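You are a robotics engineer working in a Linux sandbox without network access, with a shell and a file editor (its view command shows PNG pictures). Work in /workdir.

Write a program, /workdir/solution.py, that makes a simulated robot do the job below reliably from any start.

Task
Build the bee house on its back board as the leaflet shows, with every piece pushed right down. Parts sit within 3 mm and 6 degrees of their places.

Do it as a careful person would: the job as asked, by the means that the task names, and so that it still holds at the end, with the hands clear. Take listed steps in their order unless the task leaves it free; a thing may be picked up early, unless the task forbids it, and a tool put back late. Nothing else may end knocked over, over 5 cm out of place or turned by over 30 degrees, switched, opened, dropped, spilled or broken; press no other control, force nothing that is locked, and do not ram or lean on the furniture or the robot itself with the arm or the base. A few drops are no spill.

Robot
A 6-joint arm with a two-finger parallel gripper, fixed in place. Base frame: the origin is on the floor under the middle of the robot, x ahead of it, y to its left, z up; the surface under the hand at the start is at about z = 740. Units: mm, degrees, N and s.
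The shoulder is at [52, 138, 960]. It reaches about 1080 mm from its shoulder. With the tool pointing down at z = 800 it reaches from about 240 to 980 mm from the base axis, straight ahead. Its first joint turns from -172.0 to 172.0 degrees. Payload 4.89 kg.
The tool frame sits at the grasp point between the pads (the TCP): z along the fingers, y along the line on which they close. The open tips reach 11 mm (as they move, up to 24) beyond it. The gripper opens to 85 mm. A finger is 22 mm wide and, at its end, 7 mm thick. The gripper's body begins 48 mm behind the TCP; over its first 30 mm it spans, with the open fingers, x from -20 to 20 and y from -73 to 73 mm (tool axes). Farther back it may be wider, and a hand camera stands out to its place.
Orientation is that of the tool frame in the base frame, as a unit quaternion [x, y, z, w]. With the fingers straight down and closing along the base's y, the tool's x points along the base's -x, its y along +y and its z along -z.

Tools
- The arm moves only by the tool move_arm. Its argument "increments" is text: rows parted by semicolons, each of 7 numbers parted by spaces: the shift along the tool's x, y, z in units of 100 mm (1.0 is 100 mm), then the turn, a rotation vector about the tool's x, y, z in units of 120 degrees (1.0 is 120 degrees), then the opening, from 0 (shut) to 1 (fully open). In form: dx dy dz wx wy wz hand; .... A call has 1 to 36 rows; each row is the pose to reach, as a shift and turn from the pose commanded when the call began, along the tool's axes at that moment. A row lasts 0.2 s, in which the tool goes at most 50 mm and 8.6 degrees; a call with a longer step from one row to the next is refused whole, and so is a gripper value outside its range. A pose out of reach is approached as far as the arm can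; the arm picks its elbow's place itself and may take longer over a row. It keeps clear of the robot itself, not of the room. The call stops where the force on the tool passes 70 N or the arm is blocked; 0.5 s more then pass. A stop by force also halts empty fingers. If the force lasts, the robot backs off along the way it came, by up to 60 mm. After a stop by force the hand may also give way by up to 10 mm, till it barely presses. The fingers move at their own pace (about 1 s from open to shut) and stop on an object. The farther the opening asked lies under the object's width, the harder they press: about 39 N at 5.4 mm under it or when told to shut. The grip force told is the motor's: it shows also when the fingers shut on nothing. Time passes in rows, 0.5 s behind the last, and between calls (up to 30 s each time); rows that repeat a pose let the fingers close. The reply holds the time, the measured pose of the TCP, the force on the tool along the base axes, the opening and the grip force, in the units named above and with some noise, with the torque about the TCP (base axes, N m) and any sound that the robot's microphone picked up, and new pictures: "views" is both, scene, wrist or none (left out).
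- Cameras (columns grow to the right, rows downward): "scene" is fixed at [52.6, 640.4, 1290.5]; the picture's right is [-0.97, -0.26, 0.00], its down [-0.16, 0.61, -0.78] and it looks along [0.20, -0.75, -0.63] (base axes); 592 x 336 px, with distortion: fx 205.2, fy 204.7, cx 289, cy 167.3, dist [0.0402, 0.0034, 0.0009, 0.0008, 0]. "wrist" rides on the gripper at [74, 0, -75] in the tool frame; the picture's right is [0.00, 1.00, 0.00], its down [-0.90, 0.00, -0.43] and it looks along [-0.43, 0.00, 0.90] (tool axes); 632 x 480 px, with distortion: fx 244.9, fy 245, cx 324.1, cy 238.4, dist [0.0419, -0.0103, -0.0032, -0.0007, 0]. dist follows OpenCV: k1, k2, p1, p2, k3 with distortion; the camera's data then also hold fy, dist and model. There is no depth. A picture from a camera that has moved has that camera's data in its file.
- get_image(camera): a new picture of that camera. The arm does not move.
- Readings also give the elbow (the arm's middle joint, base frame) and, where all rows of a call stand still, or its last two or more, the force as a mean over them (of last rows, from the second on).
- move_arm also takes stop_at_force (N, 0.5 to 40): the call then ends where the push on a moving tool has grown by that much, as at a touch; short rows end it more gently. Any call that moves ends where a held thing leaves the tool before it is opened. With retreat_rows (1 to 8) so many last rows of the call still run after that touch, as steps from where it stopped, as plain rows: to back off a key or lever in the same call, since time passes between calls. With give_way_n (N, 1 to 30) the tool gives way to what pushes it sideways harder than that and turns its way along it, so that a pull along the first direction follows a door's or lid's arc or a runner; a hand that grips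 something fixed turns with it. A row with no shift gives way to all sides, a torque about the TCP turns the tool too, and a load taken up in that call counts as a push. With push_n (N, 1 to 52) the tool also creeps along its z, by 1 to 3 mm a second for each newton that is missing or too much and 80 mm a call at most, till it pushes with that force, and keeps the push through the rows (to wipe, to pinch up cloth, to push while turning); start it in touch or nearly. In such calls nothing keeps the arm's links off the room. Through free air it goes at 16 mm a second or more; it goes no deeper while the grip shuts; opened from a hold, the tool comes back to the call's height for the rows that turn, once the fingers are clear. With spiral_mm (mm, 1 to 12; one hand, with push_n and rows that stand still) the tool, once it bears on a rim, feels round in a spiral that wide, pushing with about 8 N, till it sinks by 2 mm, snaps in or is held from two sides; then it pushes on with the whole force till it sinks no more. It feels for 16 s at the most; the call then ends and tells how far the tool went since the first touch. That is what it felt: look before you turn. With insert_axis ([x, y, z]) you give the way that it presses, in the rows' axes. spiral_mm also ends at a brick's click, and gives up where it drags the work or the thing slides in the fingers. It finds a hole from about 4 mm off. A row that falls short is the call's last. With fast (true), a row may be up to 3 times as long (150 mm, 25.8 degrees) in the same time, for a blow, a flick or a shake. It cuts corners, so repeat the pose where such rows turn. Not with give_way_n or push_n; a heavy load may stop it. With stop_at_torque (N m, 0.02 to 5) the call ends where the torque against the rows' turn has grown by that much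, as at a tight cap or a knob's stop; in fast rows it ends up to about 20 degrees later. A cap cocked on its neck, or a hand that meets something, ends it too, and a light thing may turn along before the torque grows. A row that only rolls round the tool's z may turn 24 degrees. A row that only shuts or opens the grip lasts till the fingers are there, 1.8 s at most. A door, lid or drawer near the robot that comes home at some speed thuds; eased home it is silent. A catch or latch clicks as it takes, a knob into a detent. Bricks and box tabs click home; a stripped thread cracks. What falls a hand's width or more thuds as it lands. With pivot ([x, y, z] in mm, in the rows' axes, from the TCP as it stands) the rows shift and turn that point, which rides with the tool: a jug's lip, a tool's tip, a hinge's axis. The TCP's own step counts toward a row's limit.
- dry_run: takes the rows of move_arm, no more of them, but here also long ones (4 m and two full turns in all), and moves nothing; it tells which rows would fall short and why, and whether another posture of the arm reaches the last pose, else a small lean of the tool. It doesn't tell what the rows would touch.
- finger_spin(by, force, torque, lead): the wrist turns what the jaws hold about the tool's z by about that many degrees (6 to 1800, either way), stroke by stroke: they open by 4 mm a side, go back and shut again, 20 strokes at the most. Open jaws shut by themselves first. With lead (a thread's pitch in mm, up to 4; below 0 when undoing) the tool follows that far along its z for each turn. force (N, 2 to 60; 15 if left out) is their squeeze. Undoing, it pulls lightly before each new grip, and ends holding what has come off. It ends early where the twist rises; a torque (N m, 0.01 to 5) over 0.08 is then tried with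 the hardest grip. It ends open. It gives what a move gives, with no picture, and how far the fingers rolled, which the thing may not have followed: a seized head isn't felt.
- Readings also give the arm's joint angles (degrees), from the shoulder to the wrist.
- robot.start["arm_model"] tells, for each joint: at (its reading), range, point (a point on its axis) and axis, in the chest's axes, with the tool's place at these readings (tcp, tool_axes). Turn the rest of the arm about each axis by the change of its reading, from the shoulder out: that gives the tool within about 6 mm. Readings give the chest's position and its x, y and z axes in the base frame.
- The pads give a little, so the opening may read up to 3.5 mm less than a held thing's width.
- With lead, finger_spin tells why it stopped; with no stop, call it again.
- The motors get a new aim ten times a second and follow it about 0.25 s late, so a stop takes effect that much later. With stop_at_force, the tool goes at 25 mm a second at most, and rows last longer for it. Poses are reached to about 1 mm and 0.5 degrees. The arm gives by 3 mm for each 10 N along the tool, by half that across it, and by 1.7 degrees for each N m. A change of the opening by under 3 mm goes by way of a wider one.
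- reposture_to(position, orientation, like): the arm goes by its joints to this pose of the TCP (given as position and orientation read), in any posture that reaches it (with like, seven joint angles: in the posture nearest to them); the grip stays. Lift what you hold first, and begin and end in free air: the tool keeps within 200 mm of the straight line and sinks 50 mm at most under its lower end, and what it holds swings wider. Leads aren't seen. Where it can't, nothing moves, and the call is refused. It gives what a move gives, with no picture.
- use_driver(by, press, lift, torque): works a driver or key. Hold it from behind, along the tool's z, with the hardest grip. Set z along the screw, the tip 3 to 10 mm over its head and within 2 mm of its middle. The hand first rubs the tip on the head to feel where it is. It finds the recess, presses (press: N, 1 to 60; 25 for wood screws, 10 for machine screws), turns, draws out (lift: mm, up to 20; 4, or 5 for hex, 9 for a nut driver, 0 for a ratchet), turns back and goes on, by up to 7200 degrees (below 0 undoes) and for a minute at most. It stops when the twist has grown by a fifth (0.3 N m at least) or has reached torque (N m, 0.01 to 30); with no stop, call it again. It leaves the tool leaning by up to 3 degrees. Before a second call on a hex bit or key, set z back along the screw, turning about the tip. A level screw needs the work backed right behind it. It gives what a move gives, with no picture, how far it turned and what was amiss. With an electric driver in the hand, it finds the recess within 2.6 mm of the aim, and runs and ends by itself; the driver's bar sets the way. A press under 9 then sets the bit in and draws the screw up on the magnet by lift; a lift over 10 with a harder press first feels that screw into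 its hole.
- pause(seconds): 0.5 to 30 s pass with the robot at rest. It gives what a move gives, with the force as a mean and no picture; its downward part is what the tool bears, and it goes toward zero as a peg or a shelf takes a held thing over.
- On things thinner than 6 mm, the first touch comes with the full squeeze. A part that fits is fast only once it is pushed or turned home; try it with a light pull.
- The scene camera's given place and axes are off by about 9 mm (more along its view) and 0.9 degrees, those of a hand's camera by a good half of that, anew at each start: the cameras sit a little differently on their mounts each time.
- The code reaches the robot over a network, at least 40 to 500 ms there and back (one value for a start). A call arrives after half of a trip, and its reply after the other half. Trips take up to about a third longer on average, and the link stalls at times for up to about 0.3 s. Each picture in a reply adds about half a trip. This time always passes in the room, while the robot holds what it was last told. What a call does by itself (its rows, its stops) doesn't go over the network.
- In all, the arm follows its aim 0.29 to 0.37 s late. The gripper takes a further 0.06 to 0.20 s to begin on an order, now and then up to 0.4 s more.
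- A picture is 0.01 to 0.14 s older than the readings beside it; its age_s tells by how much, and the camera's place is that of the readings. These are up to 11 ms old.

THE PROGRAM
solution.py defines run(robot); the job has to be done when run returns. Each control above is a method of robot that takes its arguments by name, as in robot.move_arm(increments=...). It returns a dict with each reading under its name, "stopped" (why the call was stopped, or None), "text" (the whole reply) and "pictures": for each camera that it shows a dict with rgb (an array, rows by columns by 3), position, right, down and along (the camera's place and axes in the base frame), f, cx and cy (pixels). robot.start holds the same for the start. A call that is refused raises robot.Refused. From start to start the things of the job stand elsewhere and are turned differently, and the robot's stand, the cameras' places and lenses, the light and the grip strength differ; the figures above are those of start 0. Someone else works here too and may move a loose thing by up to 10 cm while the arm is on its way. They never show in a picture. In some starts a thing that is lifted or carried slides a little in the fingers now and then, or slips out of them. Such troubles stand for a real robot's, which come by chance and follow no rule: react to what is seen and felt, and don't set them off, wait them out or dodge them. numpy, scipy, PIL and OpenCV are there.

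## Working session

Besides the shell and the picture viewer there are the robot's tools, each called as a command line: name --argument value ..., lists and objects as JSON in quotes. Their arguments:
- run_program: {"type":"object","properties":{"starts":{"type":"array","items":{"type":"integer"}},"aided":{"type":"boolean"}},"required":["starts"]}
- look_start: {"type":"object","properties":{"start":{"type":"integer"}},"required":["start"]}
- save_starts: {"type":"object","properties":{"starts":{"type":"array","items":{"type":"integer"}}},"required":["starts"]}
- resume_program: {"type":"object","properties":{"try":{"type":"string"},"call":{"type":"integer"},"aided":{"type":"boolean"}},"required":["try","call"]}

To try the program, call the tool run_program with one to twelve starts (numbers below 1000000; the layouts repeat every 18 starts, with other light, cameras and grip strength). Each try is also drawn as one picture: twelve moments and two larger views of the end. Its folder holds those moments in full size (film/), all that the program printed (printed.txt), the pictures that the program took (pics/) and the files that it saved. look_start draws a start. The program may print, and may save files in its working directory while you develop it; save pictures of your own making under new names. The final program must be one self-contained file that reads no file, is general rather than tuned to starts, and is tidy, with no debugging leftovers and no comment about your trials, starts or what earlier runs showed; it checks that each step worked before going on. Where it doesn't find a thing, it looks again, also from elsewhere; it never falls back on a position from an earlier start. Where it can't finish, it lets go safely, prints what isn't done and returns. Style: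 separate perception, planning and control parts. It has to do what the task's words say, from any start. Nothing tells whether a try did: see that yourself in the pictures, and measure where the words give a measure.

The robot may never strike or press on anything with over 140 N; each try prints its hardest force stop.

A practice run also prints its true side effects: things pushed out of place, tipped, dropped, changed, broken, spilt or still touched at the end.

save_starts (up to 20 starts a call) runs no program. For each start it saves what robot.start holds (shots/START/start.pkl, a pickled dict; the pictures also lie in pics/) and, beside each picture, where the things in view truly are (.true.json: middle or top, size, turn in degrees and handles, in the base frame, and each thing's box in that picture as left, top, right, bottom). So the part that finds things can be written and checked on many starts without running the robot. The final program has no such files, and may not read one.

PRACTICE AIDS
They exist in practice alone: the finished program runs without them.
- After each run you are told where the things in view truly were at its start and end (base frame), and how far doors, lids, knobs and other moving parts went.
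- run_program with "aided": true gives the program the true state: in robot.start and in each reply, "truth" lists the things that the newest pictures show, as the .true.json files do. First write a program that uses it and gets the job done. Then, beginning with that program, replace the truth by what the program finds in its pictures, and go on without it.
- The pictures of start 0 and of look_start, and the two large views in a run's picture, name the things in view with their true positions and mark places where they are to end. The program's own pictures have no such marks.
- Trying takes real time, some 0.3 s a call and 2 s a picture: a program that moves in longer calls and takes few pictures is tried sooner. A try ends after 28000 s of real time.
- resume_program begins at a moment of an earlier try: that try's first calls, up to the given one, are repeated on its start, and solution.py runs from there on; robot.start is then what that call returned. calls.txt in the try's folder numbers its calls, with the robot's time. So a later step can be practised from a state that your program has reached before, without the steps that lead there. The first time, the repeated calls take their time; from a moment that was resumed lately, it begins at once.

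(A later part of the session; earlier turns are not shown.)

```bash
cd /workdir && cat src/40_plan.py src/50_arm.py
```

```text
# ======================================================================================
# Planning
# ======================================================================================

DOWN = np.diag([-1.0, 1.0, -1.0])       # the tool pointing down, with the camera on the robot's side
ARM_AXIS = np.array([60.0, 0.0, 960.0])  # the first joint's axis, at the height of the shoulder
ARM_OFFSET, ARM_LENGTH, WRIST_LINK, HAND_LENGTH = 134.4, 817.0, 100.0, 242.0
ROOMY = 4.0                             # a clearance that needs no improving


def arm_bearing(position, approach):
    """The first joint's angle for a tool at this position whose z is approach."""
    wrist = position - HAND_LENGTH * approach - ARM_AXIS
    return np.degrees(np.arctan2(wrist[1], wrist[0]) - np.arcsin(min(ARM_OFFSET / np.hypot(*wrist[:2]), 1)))


def arm_posture(tool):
    """How far the arm is stretched (mm), and the last joint's angle."""
    across = turn(UP, arm_bearing(tool[:3, 3], tool[:3, 2]))[:, 1]
    link = unit(np.cross(across, tool[:3, 2]))
    forearm_end = tool[:3, 3] - HAND_LENGTH * tool[:3, 2] + WRIST_LINK * link - ARM_AXIS - ARM_OFFSET * across
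    return np.linalg.norm(forearm_end), np.degrees(np.arctan2(-link @ tool[:3, 1], link @ tool[:3, 0]))


def reachable(tool, margin=8.0):
    stretch, roll = arm_posture(tool)
    return 150 < stretch < ARM_LENGTH - margin and abs(roll) < 165


def lean_of(tool):
    return angle_between(tool[:3, 2], -UP)


def tool_pose(position, yaw=0.0, lean=(0, 0, 0)):
    """The tool pointing down, turned by yaw and then leant by a rotation vector."""
    return pose(turn(lean, 1) @ turn(UP, yaw) @ DOWN, position)


def line(start, goal, stride, swing=7.5):
    """Evenly spaced poses from start to goal, rolling the way that the last joint allows."""
    def settings(tool):
        lean = unit(np.cross(-UP, tool[:3, 2])) * lean_of(tool)
        yaw = yaw_of(turn(lean, -1) @ tool[:3, :3] @ DOWN)
        return np.r_[tool[:3, 3], lean, wrap(arm_bearing(tool[:3, 3], tool[:3, 2]) - yaw)]

    def between(share):
        now = first + share * (last - first)
        return tool_pose(now[:3], arm_bearing(now[:3], turn(now[3:6], 1) @ -UP) - now[6], now[3:6])

    first, last = settings(start), settings(goal)
    for count in itertools.count(max(1, int(np.ceil(np.linalg.norm((last - first)[:3]) / stride)))):
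        poses = [between(share) for share in np.linspace(0, 1, count + 1)]
        if all(np.linalg.norm(rotation_vector(a[:3, :3].T @ b[:3, :3])) < swing for a, b in zip(poses, poses[1:])):
            return poses[1:]


def clearance(points, solids, table, enough=ROOMY):
    """The least distance, up to enough, from the points to the solids and the table."""
    least = min(enough, points[:, 2].min() - table)
    low, high = points.min(axis=0), points.max(axis=0)
    for solid in solids:
        if np.linalg.norm(solid.centre - np.clip(solid.centre, low, high)) < solid.radius + least:
            near = points[np.abs(points - solid.centre).max(axis=1) < solid.radius + enough]
            least = min(least, solid.distance(near).min(initial=enough))
    return least


def hand_clearance(tool, gap, solids, table, enough=ROOMY):
    return clearance(apply(tool, hand_points(round(gap))), solids, table, enough)


def raised(tool, load, height):
    """The tool's pose, raised till no point of the hand or the load (tool frame) is under the height."""
    lowest = apply(tool, np.vstack([hand_points(0)[::7], load]))[:, 2].min()
    return shifted(tool, max(height - lowest, 0) * UP)


def route(start, goal, load, scene, stride):
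    """Poses that lead from start to goal over everything on the table and round the leaflet."""
    def eased(poses):
        return poses[:-1] + line(([start] + poses)[-2], poses[-1], 14)

    ceiling = scene.ceiling
    tall = solids_of(body for body in scene.fixtures if body.shape is LEAFLET)
    points = np.vstack([hand_points(FULL_GAP)[::3], load])
    first, last = raised(start, load, ceiling), raised(goal, load, ceiling)
    for back in range(0, 301, 50):
        corners = [first, *(shifted(end, (-back, 0, 0)) for end in (first, last) if back), last]
        across = [raised(tool, load, ceiling) for a, b in zip(corners, corners[1:]) for tool in line(a, b, stride)]
        room = [clearance(apply(tool, points), tall, -np.inf, 20) for tool in [first, last] + across]
        if min(room) >= min(room[:2]) - 1:
            break
    rise = line(start, first, 12) + [first] if first[2, 3] > start[2, 3] + 5 else []
    return eased(rise + across) + (line(last, goal, 12) if last[2, 3] > goal[2, 3] else [])


def viewpoint(target, distance, scene, load, yaw=0.0, pitch=0.0):
    """A pose in reach, pitched further forward if need be, from which the camera sees the target."""
    outward = turn(UP, arm_bearing(target, -UP))
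    sight = np.array([76.0, 0, -80]) + distance * unit(np.array([-0.22, 0, 1]))
    tall = solids_of(body for body in scene.fixtures if body.shape is LEAFLET)
    for more in range(0, 51, 5):
        axes = turn(outward[:, 1], -more) @ turn(UP, yaw) @ turn((0, 1, 0), -pitch) @ DOWN
        tool = raised(pose(axes, target - axes @ sight), load, scene.ceiling)
        if reachable(tool) and hand_clearance(tool, FULL_GAP, tall, scene.table, 15) >= 15:
            return tool
    return None


# A grasp: the tool's pose in the piece's frame before and after the fingers close, and the width between them.
Grasp = collections.namedtuple("Grasp", "take hold width cost")
# A release: the pose that the piece goes to, how far over it the fingers let go, and their opening there.
Release = collections.namedtuple("Release", "goal short gap cost")
Transfer = collections.namedtuple("Transfer", "piece grasp gap release cost")


def closing_lines(piece):
    """The level directions along which the fingers can close on a piece, with its width there."""
    shape, axes = piece.shape, piece.frame[:3, :3].T
    if shape in ROUND and abs(axes[2, 2]) > 0.9:
        lines = [(turn(axes[2], yaw) @ axes[0], shape.width) for yaw in range(0, 180, 15)]
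    elif shape in ROUND:
        lines = [(unit(np.cross(axes[2], UP)), shape.width)]
    else:
        sizes = (shape.length, shape.width, shape.height)[:2 if shape is RIDGE else 3]
        lines = [(axis, size) for axis, size in zip(axes, sizes) if abs(axis[2]) < 0.5 and size < 65]
    return [(sign * axis, width) for axis, width in lines for sign in (1, -1)]


def grasps_on(piece, leans=(0,), tips=(0,)):
    """Grasps from above, the best first.

    Leans are the hand's turns about the line of closing. Tips are its turns across that line, which
    the piece follows as the fingers close.
    """
    shape, axes, to_piece, grasps = piece.shape, piece.frame[:3, :3].T, inverse(piece.frame), []
    for closing, width in closing_lines(piece):
        # Across the line of closing, the piece's own axes: the one nearer to level, and the one nearer to up.
        first = axes[2] if abs(axes[2] @ closing) < 0.5 else axes[0]
        level, up = sorted((first, np.cross(first, closing)), key=lambda axis: abs(axis[2]))
        up = up * np.sign(up[2])
        long, tall = np.ptp(piece.hull() @ np.c_[level, up], axis=0) / 2
        if shape is CONE:
            spots = [(apply(piece.frame, shape.ball[0]) + rise * up, 0.1 * abs(rise)) for rise in (0, 3)]
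        else:
            depths = (15, 10, 6) if tall > 20 else (tall - 2, tall - 5, tall - 8)
            reach = max(long - 10, 0) * (shape not in ROUND or abs(axes[2] @ level) > 0.9)
            spots = [(piece.middle + shift * level + (tall - depth) * up,
                      0.02 * abs(shift) + (shift / 40) ** 2 + 0.1 * (depths[0] - depth))
                     for shift in np.linspace(-reach, reach, 2 * int(np.ceil(reach / 9)) + 1) for depth in depths]
        for lean, tip, (spot, cost) in itertools.product(leans, tips, spots):
            approach = turn(closing, lean) @ -up
            hold = pose(np.c_[np.cross(closing, approach), closing, approach],
                        spot - (finger_tip(width) - 8) * approach)
            grasps.append(Grasp(to_piece @ about(spot, turn(level, tip)) @ hold, to_piece @ hold, width,
                                cost + 0.05 * abs(lean)))
    return sorted(grasps, key=lambda grasp: grasp.cost)


def awkwardness(tool):
    """A small cost that keeps the camera on the robot's side of the hand."""
    return 0.6 * (1 + tool[..., 0, 0])


def best_opening(tool, width, spares, solids, table, wanted):
    """Of the spare openings (each with its cost), the best for the hand at this pose: its cost and gap."""
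    if lean_of(tool) > 56 or not (reachable(tool) and reachable(shifted(tool, 85 * UP), 2)):
        return np.inf, None
    if hand_clearance(tool, width, (), table) < 1:
        return np.inf, None
    options = []
    for spare, cost in spares:
        gap = min(width + spare, FULL_GAP)
        room = hand_clearance(tool, gap, solids, table, wanted)
        options.append((cost + 0.5 * (wanted - room) ** 2 if room > 0.5 else np.inf, gap))
        if room >= wanted:
            break
    return min(options)


class Destination:
    """The poses at one of which a piece is to be let go. On pegs it may be let go a little short."""

    def __init__(self, goals, solids, table, most_lean, shorts=(0,)):
        self.goals, self.solids, self.table = np.array(goals), solids, table
        self.most_lean, self.shorts, self.openings = most_lean, shorts, {}

    @classmethod
    def in_house(cls, step, piece, scene, most_lean):
        goals = [scene.place(step) @ twin for twin in twins(step.shape)]
        return cls(goals, solids_of(scene.bodies, piece), scene.table, most_lean,
                   (0, 0.35 * step.entry, 0.65 * step.entry))

    @classmethod
    def on_table(cls, spot, piece, scene, turns):
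        """Poses at a spot from which the piece stands after so many turns in the hand."""
        shape, solids = piece.shape, solids_of(scene.bodies, piece)
        rests = [rest @ twin for rest in resting_poses(shape) if turns_needed(shape, rest) == turns
                 for twin in twins(shape) if shape not in ROUND or twin[0, 0] > 0.99]
        goals = [flat_pose(*spot, yaw) @ rest for rest in rests for yaw in range(0, 360, 30)]
        goals = [goal for goal in goals if clearance(Body(shape, goal).hull(), solids, -np.inf, 15) >= 15]
        return cls(np.reshape(goals, (-1, 4, 4)), solids, scene.table, 56)

    def costs(self, hold):
        puts = self.goals @ hold
        upright = (-puts[:, 2, 2] > np.cos(np.radians(self.most_lean))) & (np.abs(puts[:, 2, 1]) < 0.15)
        return np.where(upright, awkwardness(puts), np.inf)

    def release(self, hold, width, limit=np.inf):
        """The best release, of those that cost less than the limit, for a tool at this pose in the piece's frame."""
        best, costs = None, self.costs(hold)
        for short, index in itertools.product(self.shorts, np.argsort(costs)[:24]):
            cost = costs[index] + 0.08 * short
            if cost < limit:
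                tool = shifted(self.goals[index] @ hold, short * UP)
                key = np.round(tool + 0.0123, 1).tobytes()
                if key not in self.openings:
                    self.openings[key] = best_opening(tool, width, ((10, 0), (6, 0.3), (3.5, 0.8)),
                                                      self.solids, self.table, 2.5)
                more, gap = self.openings[key]
                if cost + more < limit:
                    limit = cost + more
                    best = Release(self.goals[index], short, gap, limit)
        return best


def plan_transfer(piece, grasps, destination, scene):
    """The best way to take a piece and to let it go at the destination, or None."""
    solids, spares = solids_of(scene.bodies), ((24, 0), (16, 0.2), (36, 0.4), (11, 0.8), (7, 2))
    best, least = None, np.inf
    for grasp in grasps:
        take = piece.frame @ grasp.take
        cost = grasp.cost + awkwardness(take)
        if cost + destination.costs(grasp.hold).min(initial=np.inf) < least - 0.1:
            more, gap = best_opening(take, grasp.width, spares, solids, scene.table, ROOMY)
            release = destination.release(grasp.hold, grasp.width, least - cost - more) if cost + more < least else None
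            if release:
                least = cost + more + release.cost
                best = Transfer(piece, grasp, gap, release, least)
    return best


def cheapest(plans):
    """The first of the plans that leaves little to wish for, or else the best; None if there is none."""
    best = None
    for plan in filter(None, plans):
        best = plan if best is None or plan.cost < best.cost else best
        if best.cost < 0.7:
            break
    return best


def free_spots(piece, scene, avoid):
    """Roomy places on the table, well within reach, the best for the piece first."""
    outline = cv2.convexHull(np.array(scene.trodden, np.float32))[:, 0].astype(float)
    spots = np.mgrid[300:900:25, -700:900:25, 0:1].reshape(3, -1).T + 0.0
    stretch = np.linalg.norm(spots[:, :2] - ARM_AXIS[:2], axis=1)
    spots = spots[(stretch > 380) & (stretch < 780) & (Solid.prism(outline, -99, 99).distance(spots) < -10)]
    spots[:, 2] = scene.table
    room = np.min([np.linalg.norm(spots[:, :2] - spot[:2], axis=1) for spot in avoid]
                  + [solid.distance(np.c_[spots[:, :2], np.full(len(spots), min(solid.centre[2], scene.table + 30))])
                     for solid in solids_of(scene.bodies, piece)], axis=0)
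    costs = np.linalg.norm(spots - piece.middle, axis=1) + 8 * np.maximum(piece.shape.length / 2 + 60 - room, 0)
    return spots[np.argsort(costs)[:24:4]]


def plan_fitting(piece, step, scene, leans=(0,)):
    """The best way to put a piece straight into the house, or None."""
    if turns_needed(piece.shape, piece.frame):
        return None
    destination = Destination.in_house(step, piece, scene, max(leans) + 4)
    return plan_transfer(piece, grasps_on(piece, leans), destination, scene)


def plan_staging(piece, scene, avoid, turns):
    """The best way to set a piece down in the open, so many turns in the hand short of standing, or None."""
    spots = free_spots(piece, scene, avoid + [piece.middle])
    destinations = [Destination.on_table(spot, piece, scene, turns) for spot in spots]
    far = np.linalg.norm((piece.middle - ARM_AXIS)[:2]) > 850
    for tip in range(0, 46 if far else 1, 9):
        grasps = grasps_on(piece, (*range(-50, 51, 10), -45, 45), {-tip, tip})
        grasps = [grasp for grasp in grasps if reachable(piece.frame @ grasp.take)]
        for destination in destinations[:2 if far else None]:
            plan = plan_transfer(piece, grasps, destination, scene)
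            if plan:
                return plan
    return None


def plan_rearranging(pieces, scene, avoid):
    """A move that makes one of the pieces easier to take, or None.

    It turns one nearer to standing, or else moves one as it lies, or else moves a neighbour away.
    """
    points, avoid = np.vstack([piece.hull() for piece in pieces]), avoid + [piece.middle for piece in pieces]
    room = {body: clearance(points, body.solids(), -np.inf, 70) for body in scene.loose if body not in pieces}
    neighbours = sorted((body for body in room if room[body] < 70), key=room.get)
    moves = [(piece, turns_needed(piece.shape, piece.frame) - 1) for piece in pieces]
    moves += [(piece, turns_needed(piece.shape, piece.frame)) for piece in pieces + neighbours]
    return next(filter(None, (plan_staging(piece, scene, avoid, turns) for piece, turns in moves if turns >= 0)), None)


# ======================================================================================
# Control
# ======================================================================================

class Arm:
    """Moves the tool through poses of the base frame, and keeps the newest readings."""

    MOST_ROWS = 36

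    def __init__(self, robot):
        self.robot, self.mount = robot, Mount()
        self.read(robot.start)
        self.aim, self.opening = self.tool, FULL_GAP        # what the robot was last told

    def read(self, reply):
        self.reply, self.gap = reply, reply["finger_gap"]
        self.tool = pose(Rotation.from_quat(reply["orientation"]).as_matrix(), reply["position"])

    def view(self):
        """The picture that came with the last move."""
        return View(self.reply, self.tool, self.mount)

    def look(self):
        """A new picture."""
        self.follow([self.aim], look=True)
        return self.view()

    def sync(self):
        """Takes the measured pose for the commanded one, so that the next move makes up for the difference."""
        self.aim = self.tool

    def follow(self, poses, look=False, **options):
        """Goes through the poses, and tells whether it came to the last one."""
        poses = list(poses) + poses[-1:] * look
        for first in range(0, len(poses), self.MOST_ROWS):
            part = poses[first:first + self.MOST_ROWS]
            steps = [inverse(self.aim) @ frame for frame in part]
            rows = [(*step[:3, 3] / 100, *rotation_vector(step[:3, :3]) / 120, self.opening / FULL_GAP)
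                    for step in steps]
            text = "; ".join(" ".join(f"{value:.5f}" for value in row) for row in rows)
            try:
                self.read(self.robot.move_arm(increments=text, views="wrist" if look else "none", **options))
            except self.robot.Refused:
                return False
            cut_short = bool(self.reply["stopped"]) or "out of reach" in self.reply["text"]
            self.aim = self.tool if cut_short or "push_n" in options else part[-1]
            if cut_short:
                return False
        return True

    def feel(self, goals, force=6.0):
        """Goes slowly through the goals, and tells whether it got there without a touch."""
        poses = [self.aim]
        for goal in goals:
            poses += line(poses[-1], goal, 4.5, swing=2)
        return self.follow(poses[1:], stop_at_force=force)

    def feel_through(self, coarse, fine):
        """Feels through two sets of goals; with the second it makes up for its error in the first."""
        if not self.feel(coarse):
            return False
        self.sync()
        return self.feel(fine)

    def feel_for_hole(self, force):
        """Feels round in a spiral till the held piece sinks, and pushes it down."""
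        down = self.aim[:3, :3].T @ -UP
        self.follow([self.aim] * 3, push_n=force, spiral_mm=4, insert_axis=down.round(4).tolist())

    def set_opening(self, opening):
        self.opening = float(np.clip(opening, 0, FULL_GAP))
        self.follow([self.aim])
```

```bash
cd /workdir && cat src/60_job.py; cat dev/lib.py dev/trace.py dev/build.py dev/cases.py dev/t14.py
```

```text
# ======================================================================================
# The job
# ======================================================================================

PUSH = 9.0          # the force with which pieces are pushed down
SEATED = 1.8        # a piece that is felt no higher than this over its place is right down
MOST_EFFORTS = 14   # for each step


class Setback(Exception):
    """Things are not as they were thought to be around a place, which has to be looked at."""

    def __init__(self, what, place):
        super().__init__(what)
        self.place = place


class Builder:
    """Carries out the leaflet's steps."""

    def __init__(self, robot):
        self.arm, self.scene = Arm(robot), Scene()
        self.held, self.hold, self.width = None, None, None     # the piece in hand, its pose there, its width
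        self.failed_spots = [np.zeros(2)]

    # Moving and looking

    @property
    def load(self):
        """Points of the held piece in the tool's frame."""
        return Body(self.held.shape, self.hold).hull() if self.held else np.zeros((0, 3))

    @property
    def in_hand(self):
        return [self.held] if self.held else []

    def track_load(self):
        """Follows the held piece, and notices when it has left the hand."""
        if self.held:
            self.held.frame = self.arm.tool @ self.hold
            if self.arm.gap < min(self.width - 6, 0.7 * self.width) or "left the tool" in self.arm.reply["text"]:
                piece, self.held = self.held, None
                self.arm.set_opening(self.arm.gap + 10)
                self.arm.follow(line(self.arm.aim, shifted(self.arm.aim, 70 * UP), 16))
                raise Setback(f"the {piece.shape.name} slipped out", piece.middle)

    def travel(self, goal, opening=None):
        """Goes to a pose over the things on the table, and returns the view from there."""
        arm = self.arm
        if opening is not None and not self.held:
            if raised(arm.aim, self.load, self.scene.ceiling)[2, 3] > arm.aim[2, 3] + 10:
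                self.rise()
            arm.opening = opening
        arrived = arm.follow(route(arm.aim, goal, self.load, self.scene, 32 if self.held else 46), look=True)
        self.track_load()
        if not arrived:
            raise Setback("the arm was stopped on its way", arm.tool[:3, 3])
        return arm.view()

    def rise(self, opening=None):
        """Goes straight up till hand and load are over everything, after setting the opening if one is given."""
        arm = self.arm
        arm.opening = arm.opening if opening is None else opening
        top = raised(arm.aim, self.load, self.scene.ceiling)
        near = shifted(arm.aim, min(top[2, 3] - arm.aim[2, 3], 24) * UP)
        arm.follow([arm.aim] + line(arm.aim, near, 8) + line(near, top, 16), look=True)
        self.track_load()
        return arm.view()

    def views_of_places(self, places, distance=270):
        """Views of places on the table, each given as x, y and the tool's yaw and pitch."""
        tools = [viewpoint(np.array([x, y, self.scene.table + 25]), distance, self.scene, self.load, *turns)
                 for x, y, *turns in places]
        return [self.travel(tool, FULL_GAP) for tool in tools if tool is not None]

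    def views_from_all_round(self, body, distance):
        turns = ((0, 20), (80, 0), (130, 5), (0, -12), (-60, 5), (-120, 0))
        return self.views_of_places([(*body.middle[:2], *each) for each in turns], distance)

    def survey(self):
        """Looks over the table, calibrates the camera and finds the kit."""
        scene, views = Scene(), []
        for x, pitch, ys in ((430, -8, range(700, -501, -200)), (740, 0, range(-500, 701, 200))):
            for y in ys:
                tool = tool_pose((x, y, NOMINAL_TABLE + 260), lean=(0, -pitch, 0))
                while not reachable(tool):
                    tool = shifted(tool, (-10, 0, 0))
                views.append(self.travel(tool))
        calibrate_on_fingers(views)
        if not scene.find_back_board(views):
            raise Setback("the back board is not found", None)
        views += self.views_from_all_round(scene.back, 260)
        if not scene.calibrate(views):
            raise Setback("the back board is not seen clearly", None)
        scene.find_all(views)
        self.scene = scene
        if scene.missing():
            far = self.views_of_places([(950, y) for y in range(700, -601, -185)], 300)
            scene.update(views + far, Patch(*WORKPLACE))

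    def search(self, place=None):
        """Brings the scene up to date around a place, or else all over the table."""
        if place is None:
            rows = [[(x, y) for y in range(-550, 751, 185)] for x in (400, 580, 760, 940)]
            places = [each for count, row in enumerate(rows) for each in row[::-1 if count % 2 else 1]]
            patch = Patch(*WORKPLACE)
        else:
            places, patch = ring(90, 6, *place[:2]), Patch.around(place, 230)
        views = self.views_of_places(places)
        self.scene.update(views, patch, self.held)
        self.scene.find_strays(views, patch, self.held)

    # Taking and putting

    def take(self, plan):
        """Picks a piece up, once it is seen to be where the plan has it."""
        arm, scene, piece, grasp = self.arm, self.scene, plan.piece, plan.grasp
        tool = piece.frame @ grasp.take
        view = self.travel(raised(shifted(tool, -70 * tool[:3, 2]), self.load, scene.ceiling), plan.gap)
        if not scene.shows([view], piece, least=0.52 if piece.shape in ROUND + (RIDGE,) else GOOD_MATCH):
            raise Setback(f"the {piece.shape.name} is not where it was", piece.middle)
        for other in scene.loose:
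            if other is not piece and np.linalg.norm(other.middle - piece.middle) < 200 and scene.gone([view], other):
                raise Setback(f"the {other.shape.name} is not where it was", other.middle)
        if np.linalg.norm(scene.back.middle - piece.middle) < 220 and scene.follow_house([view]) is False:
            raise Setback("the house is not where it was", scene.back.middle)
        tool = piece.frame @ grasp.take
        above = raised(tool, self.load, scene.ceiling - 12)
        if lean_of(tool) > 5:
            arm.follow(line(arm.aim, above, 15))
        if not arm.feel_through([above, shifted(tool, 16 * UP)], [tool]):
            raise Setback(f"the hand touched something at the {piece.shape.name}", piece.middle)
        arm.set_opening(0)
        if abs(arm.gap - grasp.width + 1) > 4.5:
            arm.set_opening(plan.gap)
            raise Setback(f"the fingers missed the {piece.shape.name}", piece.middle)
        miss = (inverse(tool) @ arm.tool)[:3, 3]
        self.held, self.hold, self.width = piece, shifted(inverse(grasp.hold), -miss * (1, 0, 1)), arm.gap
        scene.loose.remove(piece)

    def check_hold(self, view):
        """Measures how the piece lies in the fingers."""
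        hold = measure_hold(view, self.held.shape, self.hold)
        if hold is not None:
            self.hold, self.held.frame = hold, view.tool @ hold

    def check_house(self, view, step):
        """Measures where the house is, and the part of it that takes the step's piece."""
        scene = self.scene
        if scene.follow_house([view], self.in_hand) is False:
            raise Setback("the house is not where it was", scene.back.middle)
        scene.shows([view], scene.carrier(step), self.in_hand, least=0.6, evidence=60)

    def let_go(self, opening):
        """Opens the fingers and rises; returns the view from above."""
        self.held = None
        return self.rise(opening)

    def line_up(self, step):
        """Brings the held piece over its place; returns the release there, or None if there is none."""
        scene = self.scene
        for _ in range(3):
            release = Destination.in_house(step, self.held, scene, 45).release(inverse(self.hold), self.width)
            if not release:
                return None
            twin, put = inverse(scene.place(step)) @ release.goal, release.goal @ inverse(self.hold)
            view = self.travel(raised(put, self.load, scene.ceiling))
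            self.check_hold(view)
            self.check_house(view, step)
            goal = scene.place(step) @ twin
            change = inverse(put) @ goal @ inverse(self.hold)
            if np.linalg.norm(change[:3, 3]) < 6 and np.linalg.norm(rotation_vector(change[:3, :3])) < 4:
                return release._replace(goal=goal)
        return None

    def lower(self, step, release):
        """Lowers the held piece onto its pegs or into its hole.

        Returns how high over its place it stops, or None if it has not gone on or in.
        """
        arm, put = self.arm, release.goal @ inverse(self.hold)
        aside = self.scene.carrier(step).frame[:3, :3] @ step.aside
        entry, engaged = shifted(put, step.entry * UP), put[2, 3] + max(0.45 * step.entry, release.short + 1.5)
        start = max(arm.aim[2, 3] - entry[2, 3] - 10, 16)
        if arm.feel_through([shifted(entry, aside + rise * UP) for rise in (start, 14)],
                            [shifted(entry, rise * UP) for rise in (9, 3)]):
            arm.sync()
            arm.feel([shifted(entry, UP), shifted(put, (release.short or -5) * UP)], PUSH)
        self.track_load()
        if arm.tool[2, 3] > entry[2, 3] + 12:
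            raise Setback("something is in the way in the house", self.scene.back.middle)
        if arm.tool[2, 3] > engaged:
            self.check_house(arm.look(), step)
            arm.feel_for_hole(PUSH)
            self.track_load()
        return arm.tool[2, 3] - put[2, 3] if arm.tool[2, 3] < engaged else None

    def fit_held(self, step):
        """Puts the held piece into the house, or else back on the table."""
        for _ in range(2):
            release = self.line_up(step)
            height = self.lower(step, release) if release else None
            if height is not None:
                self.held.frame = release.goal
                self.scene.fitted[step.name] = self.held
                in_place = self.scene.looks_right([self.let_go(release.gap)], step)
                if not in_place or not -2.5 < height < SEATED and self.press(step) > SEATED:
                    self.inspect()
                return
        self.put_aside()

    def press(self, step):
        """Pushes a fitted piece down with the shut fingers; returns how high it is then felt to stand."""
        arm, scene = self.arm, self.scene
        place = scene.place(step)
        top = apply(place, step.shape.height * UP) + finger_tip(0) * UP
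        tool = min((tool_pose(top, yaw_of(place) + yaw) for yaw in (0, 180)), key=awkwardness)
        self.travel(raised(tool, self.load, scene.ceiling + step.entry - 12), 0)
        arm.set_opening(0)
        arm.feel([shifted(tool, -5 * UP)], PUSH)
        height = arm.tool[2, 3] - tool[2, 3]
        self.rise()
        return height

    def set_down(self, release):
        """Puts the held piece on the table."""
        arm, scene = self.arm, self.scene
        self.check_hold(self.travel(raised(release.goal @ inverse(self.hold), self.load, scene.ceiling)))
        put = release.goal @ inverse(self.hold)
        arm.feel([raised(put, self.load, scene.ceiling - 10), shifted(put, -20 * UP)], 4)
        self.track_load()
        if arm.tool[2, 3] - put[2, 3] > 11:
            self.failed_spots.append(release.goal[:2, 3])
            raise Setback("something is in the way on the table", release.goal[:3, 3])
        self.held.frame = shifted(release.goal, (arm.tool - put)[:3, 3] * (1, 1, 0))
        scene.loose.append(self.held)
        self.let_go(release.gap)

    def put_aside(self):
        """Puts the held piece on the table, as nearly standing as the grip allows."""
        for turns, spot in itertools.product(range(3), free_spots(self.held, self.scene, self.failed_spots)):
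            destination = Destination.on_table(spot, self.held, self.scene, turns)
            release = destination.release(inverse(self.hold), self.width)
            if release:
                return self.set_down(release)
        self.put_anyhow()

    def put_anyhow(self):
        """Lowers the held piece at a free spot, just as it lies in the fingers, and lets it go when it touches."""
        arm, scene = self.arm, self.scene
        spot = free_spots(self.held, scene, self.failed_spots)[0]
        self.travel(raised(shifted(arm.aim, spot - self.held.middle), self.load, scene.ceiling))
        arm.feel([shifted(arm.aim, (scene.table - scene.ceiling - 20) * UP)], 4)
        self.let_go(self.width + 20)
        raise Setback("a piece was put down anyhow", spot)

    # The steps

    def advance(self, step):
        """Does the next thing that the step needs."""
        scene = self.scene
        if self.held:
            return self.fit_held(step) if self.held.shape is step.shape else self.put_aside()
        pieces = ([body for body in scene.loose if scene.on_house(body)]
                  or [body for body in scene.loose if body.shape is step.shape])
        if not pieces:
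            return self.search()
        plan = cheapest(plan_fitting(piece, step, scene) for piece in pieces if piece.shape is step.shape)
        if plan:
            self.take(plan)
            return self.fit_held(step)
        plan = plan_rearranging(pieces, scene, self.failed_spots)
        if not plan:
            return self.search(pieces[0].middle)
        self.take(plan)
        self.set_down(plan.release)

    def inspect(self):
        """Looks at the house from all round, pushes down what stands high and gives up what sits wrongly.

        Tells whether all was in order.
        """
        scene, in_order = self.scene, True
        views = self.views_from_all_round(scene.back, 230)
        if not scene.follow_house(views):
            raise Setback("the house is not where it was", scene.back.middle)
        steps = [step for step in STEPS if step.name in scene.fitted]
        for step in [step for step in steps if step is steps[-1] or step.shape not in BUILT_IN]:
            if not scene.find_fitted(views, step):
                del scene.fitted[step.name]
                raise Setback(f"the {step.name} is not in its place", scene.back.middle)
            error = scene.error(step)
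            if error.aside > 3.5 or error.spin > 5 or error.high > step.entry - 4:
                scene.loose.append(scene.fitted.pop(step.name))
                in_order = False
            elif error.high > SEATED and self.press(step) > SEATED:
                in_order = False
        return in_order

    def build(self):
        """Builds the house; tells whether it was seen to be complete."""
        efforts, doubtful = collections.Counter(), None
        while True:
            step = next((step for step in STEPS if step.name not in self.scene.fitted), None)
            name = "survey" if not self.scene.back else step.name if step else "inspection"
            efforts[name] += 1
            if efforts[name] > MOST_EFFORTS:
                return False
            try:
                place, doubtful = doubtful, None
                if not self.scene.back:
                    self.survey()
                elif place is not None:
                    self.search(place)
                elif step:
                    self.advance(step)
                elif self.inspect():
                    return True
            except Setback as setback:
                print(f"{name}: {setback}")
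                doubtful = setback.place

    def withdraw(self):
        """Puts down what is still held, and takes the hand well clear."""
        for _ in range(4):
            try:
                if self.held:
                    self.put_aside()
                self.travel(tool_pose((430, 100, self.scene.table + 260)), FULL_GAP)
                return
            except Setback as setback:
                print(f"withdrawing: {setback}")


def run(robot):
    builder = Builder(robot)
    complete = builder.build()
    builder.withdraw()
    left = [step.name for step in STEPS if step.name not in builder.scene.fitted]
    print("The bee house is built." if complete else f"Not done: {', '.join(left) or 'the last check'}.")
import glob,pickle,sys,time
sys.path.insert(0,'/workdir/dev')
for _f in sorted(glob.glob('/workdir/src/*.py')): exec(compile(open(_f).read(),_f,'exec'))
from mont import mont
def note(*a): print('   #',*a)
np.set_printoptions(precision=2,suppress=True,linewidth=200)
def toolof(r): return pose(Rotation.from_quat(r['orientation']).as_matrix(),r['position'])
def load(path):
    L=pickle.load(open(glob.glob(path+'/log.pkl')[0],'rb'));m=Mount()
    return L,[View(r,toolof(r),m) for r in L[1:] if 'wrist' in r['pictures']],m
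def draw(view,bodies,others=(),s=2,crop=None):
    im=cv2.resize(np.ascontiguousarray(view.rgb[:,:,::-1]),None,fx=s,fy=s,interpolation=cv2.INTER_CUBIC)
    S=[x for b in list(bodies)+list(others) for x in b.solids()]
    for b in bodies:
        P=visible_edges(view,b,S)[0]
        for q in view.project(P): cv2.circle(im,tuple(int(v) for v in np.round((q+.5)*s-.5)),1,(0,255,0) if b.quality>0.5 else (0,0,255),-1)
    if crop: im=im[crop[2]*s:crop[3]*s,crop[0]*s:crop[1]*s]
    return im
SH={'bee house back board':BACK,**{s.name:s for s in PIECES}}
def truth_bodies(T):
    out=[]
    for t in T:
        if t['name'] not in SH: continue
        s=SH[t['name']];f=flat_pose(*t['centre'][:2],t['foot_top_z'][0],t['yaw'])
        if s is BACK: f=f@flat_pose(0,-115,0)
        out.append(Body(s,f))
    return out
def loadp(path):
    f=open(glob.glob(path+'/log.pks')[0],'rb');L=[]
    while True:
        try: L.append(pickle.load(f))
        except Exception: break
    return L
def getview(L,n,m): return View(L[n],toolof(L[n]),m)
def pics(L): return [i for i,r in enumerate(L) if i and 'wrist' in r.get('pictures',{})]
def calib(L,n=20,ns=14):
    m=Mount();V=[getview(L,i,m) for i in pics(L)[:n]]
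    calibrate_on_fingers(V[:ns])
    B=[b for b in truth_bodies(L[0]['truth'])]
    fit(V,B,reaches=(6,4,3,2,2),calibrate=True)
    return m,V,B
def crop(L,n,box=(200,130,450,400),s=2.4):
    im=np.ascontiguousarray(np.asarray(L[n]['pictures']['wrist']['rgb'])[box[1]:box[3],box[0]:box[2],2::-1])
    im=cv2.resize(im,None,fx=s,fy=s,interpolation=cv2.INTER_CUBIC);cv2.putText(im,str(n),(5,22),0,0.8,(0,255,255),2);return im
def tr(L,n,name):
    return [(t['centre'],t['tilt'],t['yaw']) for t in L[n].get('truth',[]) if name in t['name']]
import os
def mount_of(run):
    L=loadp(run);m=Mount();f=glob.glob(run)[0]+'/mount.pkl'
    if os.path.exists(f): m.correction,table,back=pickle.load(open(f,'rb'))
    else:
        V=[getview(L,i,m) for i in pics(L)[:20]];calibrate_on_fingers(V[:14]);sc=Scene()
        sc.back=[b for b in truth_bodies(L[0]['truth']) if b.shape is BACK][0];sc.calibrate(V)
        table,back=sc.table,sc.back.frame;pickle.dump((m.correction,table,back),open(f,'wb'))
    return L,m,table,back
def events(run): return pickle.load(open(glob.glob(run)[0]+'/events.pkl','rb'))
def run_of(run):
    L=loadp(run);E=events(run);m=Mount();m.correction=[e for e in E if e['kind']=='survey'][-1]['mount']
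    return L,E,m
ALL={s.name:s for s in list(PIECES)+[BACK,RACK,LEAFLET]}
def scene_of(st):
    sc=Scene();sc.table=st['table'];sc.back=Body(BACK,st['back']);sc.trodden=st['trodden']
    sc.fitted={k:Body([s for s in STEPS if s.name==k][0].shape,f) for k,f in st['fitted'].items()}
    sc.loose=[Body(ALL[n],f) for n,f in st['loose']];sc.fixtures=[Body(ALL[n],f) for n,f in st['fixtures']]
    return sc
def held_truth(L,n,name):
    T=toolof(L[n]);c=[t for t in L[n].get('truth',[]) if t['name']==name]
    if not c: return None
    t=min(c,key=lambda t:np.linalg.norm(np.array(t['centre'])-T[:3,3]))
    return apply(inverse(T),t['centre']),t['tilt']


import pickle as _pk, time as _time
class _Traced:
    def __init__(s, r):
        s.r = r; s.start = r.start; s.Refused = r.Refused; s.f = open('trace.txt', 'w'); s.n = 0
        s.pk = open('log.pks', 'wb'); _pk.dump(r.start, s.pk)
    def __getattr__(s, name):
        def call(**kw):
            try: rep = getattr(s.r, name)(**kw)
            except s.Refused as e:
                note('REFUSED', e); raise
            s.n += 1
            opts = {k: v for k, v in kw.items() if k not in ('increments', 'views', 'camera', 'insert_axis')}
            rows = kw.get('increments', '').split(';')
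            extra = [l for l in rep['text'].split('\n') if l.split(':')[0] not in ('time', 'position', 'orientation', 'ft_force', 'mean force', 'ft_torque', 'finger_gap', 'grasp_force', 'joint angles', 'elbow', 'chest position', 'chest axes', "joints allow a turn about the tool's z of")]
            s.f.write(f"{s.n} t={rep.get('time')} n={len(rows)} {opts} p={rep.get('position')} F={rep.get('ft_force')} gap={rep.get('finger_gap')} g={rep.get('grasp_force')} {(rep.get('stopped') or '')[:60]} {' | '.join(e for e in extra if not e.startswith('stopped'))[:200]}\n"); s.f.flush()
            d = dict(rep); d['n'] = s.n; _pk.dump(d, s.pk); s.pk.flush()
            return rep
        return call
def note(*a):
    _T.f.write('   # ' + ' '.join(f'{x:.2f}' if isinstance(x, float) else str(x) for x in a).replace('np.float64', '') + '\n'); _T.f.flush()
_EV = []
def _event(kind, **kw):
    _EV.append(dict(kind=kind, n=_T.n, **kw)); _pk.dump(_EV, open('events.pkl', 'wb'))
def _wrap(owner, name, before=None, after=None):
    f = owner[name] if isinstance(owner, dict) else getattr(owner, name)
    def g(*a, **k):
        b = before(*a, **k) if before else None
        r = f(*a, **k)
        if after: after(b, r, *a, **k)
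        return r
    if isinstance(owner, dict): owner[name] = g
    else: setattr(owner, name, g)
def _state(sc):
    return dict(table=sc.table, back=sc.back.frame, fitted={k: b.frame for k, b in sc.fitted.items()}, loose=[(b.shape.name, b.frame) for b in sc.loose], fixtures=[(b.shape.name, b.frame) for b in sc.fixtures], trodden=sc.trodden)
_wrap(Setback, '__init__', lambda s, w, p: note('SETBACK', w, p))
_wrap(Builder, 'survey', None, lambda b, r, s: (note('survey', s.scene.table, s.arm.mount.correction[:3, 3], dict((k.name, n) for k, n in s.scene.missing().items()), [b.shape.name for b in s.scene.fixtures], min(b.quality for b in s.scene.loose)), _event('survey', mount=s.arm.mount.correction, scene=_state(s.scene))))
_wrap(Builder, 'advance', lambda s, st: (note('=====', st.name), _event('advance', step=st.name, scene=_state(s.scene))))
_wrap(Builder, 'search', lambda s, p=None: (_event('search', place=p, scene=_state(s.scene), held=s.held and (s.held.shape.name, s.hold)), set(map(id, s.scene.loose)))[1], lambda b, r, s, p=None: note('searched', p, 'missing', dict((k.name, n) for k, n in s.scene.missing(s.held).items()), 'new', [(x.shape.name, x.middle, round(angle_between(x.frame[:3, 2], UP)), round(x.quality, 2)) for x in s.scene.loose if id(x) not in b], 'house', s.scene.back.middle))
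_wrap(Builder, 'take', lambda s, p: (note('plan', p.piece.shape.name, p.piece.middle, 'hold', p.grasp.hold[:3, 3], 'lean', lean_of(p.piece.frame @ p.grasp.take), 'gap', p.gap, 'to', p.release.goal[:3, 3], np.array(p.release[1:]), p.cost), p.piece.frame)[1],
      lambda b, r, s, p: (note('took', 'moved', (p.piece.frame - b)[:3, 3], 'q', p.piece.quality, 'miss', (s.hold - inverse(p.grasp.hold))[:3, 3]), _event('took', shape=p.piece.shape.name, hold=s.hold)))
_wrap(globals(), 'measure_hold', None, lambda b, r, v, p, h: (note('hold', *(('NOT SEEN',) if r is None else (apply(r, p.height / 2 * UP) - apply(h, p.height / 2 * UP), rotation_vector(r[:3, :3] @ h[:3, :3].T)))), _event('hold', shape=p.name, before=h, after=r)))
_wrap(Builder, 'check_house', lambda s, v, st: s.scene.place(st), lambda b, r, s, v, st: note('place', (s.scene.place(st) - b)[:3, 3], yaw_of(s.scene.place(st)) - yaw_of(b), 'carrier q', s.scene.carrier(st).quality, s.scene.carrier(st).evidence))
_wrap(Scene, 'match_house', None, lambda b, r, *a, **k: r[1] < 0.65 and note('house q', r[1], sum(x.evidence for x in r[0])))
_wrap(Builder, 'lower', None, lambda b, r, s, st, rel: note('lowered', r, (s.arm.tool - rel.goal @ inverse(s.hold))[:3, 3]))
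_wrap(Scene, 'looks_right', None, lambda b, r, s, v, st: note('after', r, np.array(s.error(st)), s.fitted[st.name].quality))
_wrap(Scene, 'find_fitted', None, lambda b, r, s, v, st: note('inspect', st.name, r, np.array(s.error(st)), s.fitted[st.name].quality))
_wrap(Scene, 'shows', None, lambda b, r, s, v, body, *a, **k: r or body.shape in (BACK, BLOCK) or note('not shown', body.shape.name, body.middle, body.quality, body.evidence))
_wrap(Builder, 'press', None, lambda b, r, s, st: note('pressed', st.name, r))
_wrap(Builder, 'set_down', lambda s, r: note('set down', r.goal[:3, 3]))
_run = run
def run(robot):
    global _T
    np.set_printoptions(precision=2, suppress=True, linewidth=200)
    _T = _Traced(robot)
    try: _run(_T); print('calls', _T.n)
    except Exception:
        import traceback; note(traceback.format_exc()); print(traceback.format_exc()[-600:])
import glob,sys
open('/workdir/solution.py','w').write(''.join(open(f).read() for f in sorted(glob.glob('/workdir/src/*.py')))+''.join(open(f).read() for f in sys.argv[1:]))
CASES=[('010_start43',86,'tube'),('010_start39',227,'ridge'),('010_start42',27,'block'),('011_start49',236,'floor'),('011_start48',112,'log'),('011_start50',178,'ridge')]
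def survey_tints(L,E,m):
    e=[e for e in E if e['kind']=='survey'][-1];sc=scene_of(e['scene']);V=[getview(L,i,m) for i in pics(L) if i<=e['n']]
    T=collections.defaultdict(list)
    for b in sc.loose: T[b.shape].append(tint_of(views_of(V,b),b,sc.bodies))
    return {k:np.mean(v,0) for k,v in T.items()}
def case(run,n,name):
    L,E,m=run_of('runs/'+run)
    e=[e for e in E if e['kind']=='search' and e['n']>=n][0];sc=scene_of(e['scene'])
    P=[i for i in pics(L) if i>e['n']][:7]
    V=[getview(L,i,m) for i in P if toolof(L[i])[2,3]>900][:6]
    T=[t for i in P for t in tr(L,i,name) if t[1]>3]
    T=T[-1] if T else ([818.6,30.3,762.3],90,0)
    sc.tints=survey_tints(L,E,m)
    return sc,V,e['place'],T
exec(open('/workdir/dev/lib.py').read());exec(open('/workdir/dev/cases.py').read())
_ff=find_fallen
def find_fallen(*a):
    t=time.time();r=_ff(*a)
    print('   leaning',a[-1],'%.0fs'%(time.time()-t),len(r),[(b.middle.round().tolist(),round(b.quality,2),round(b.evidence)) for b in best_apart(r,[],3)]);return r
for c in [CASES[int(k)] for k in sys.argv[1:]]:
    sc,V,place,T=case(*c)
    print(c,T,len(V));before=list(sc.loose);patch=Patch.around(place,230)
    sc.update(V,patch);print('   missing',{k.name:v for k,v in sc.missing().items()});sc.find_strays(V,patch)
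    for b in sc.loose:
        if b not in before: print('  found',b.shape.name,b.middle-T[0],round(angle_between(b.frame[:3,2],UP)),'q %.2f'%b.quality,flush=True)
    pickle.dump(dict(table=sc.table,back=sc.back.frame,fitted={k:b.frame for k,b in sc.fitted.items()},loose=[(b.shape.name,b.frame) for b in sc.loose],fixtures=[(b.shape.name,b.frame) for b in sc.fixtures],trodden=sc.trodden),open(f'dev/case_{c[0]}_{c[1]}.pkl','wb'))
```

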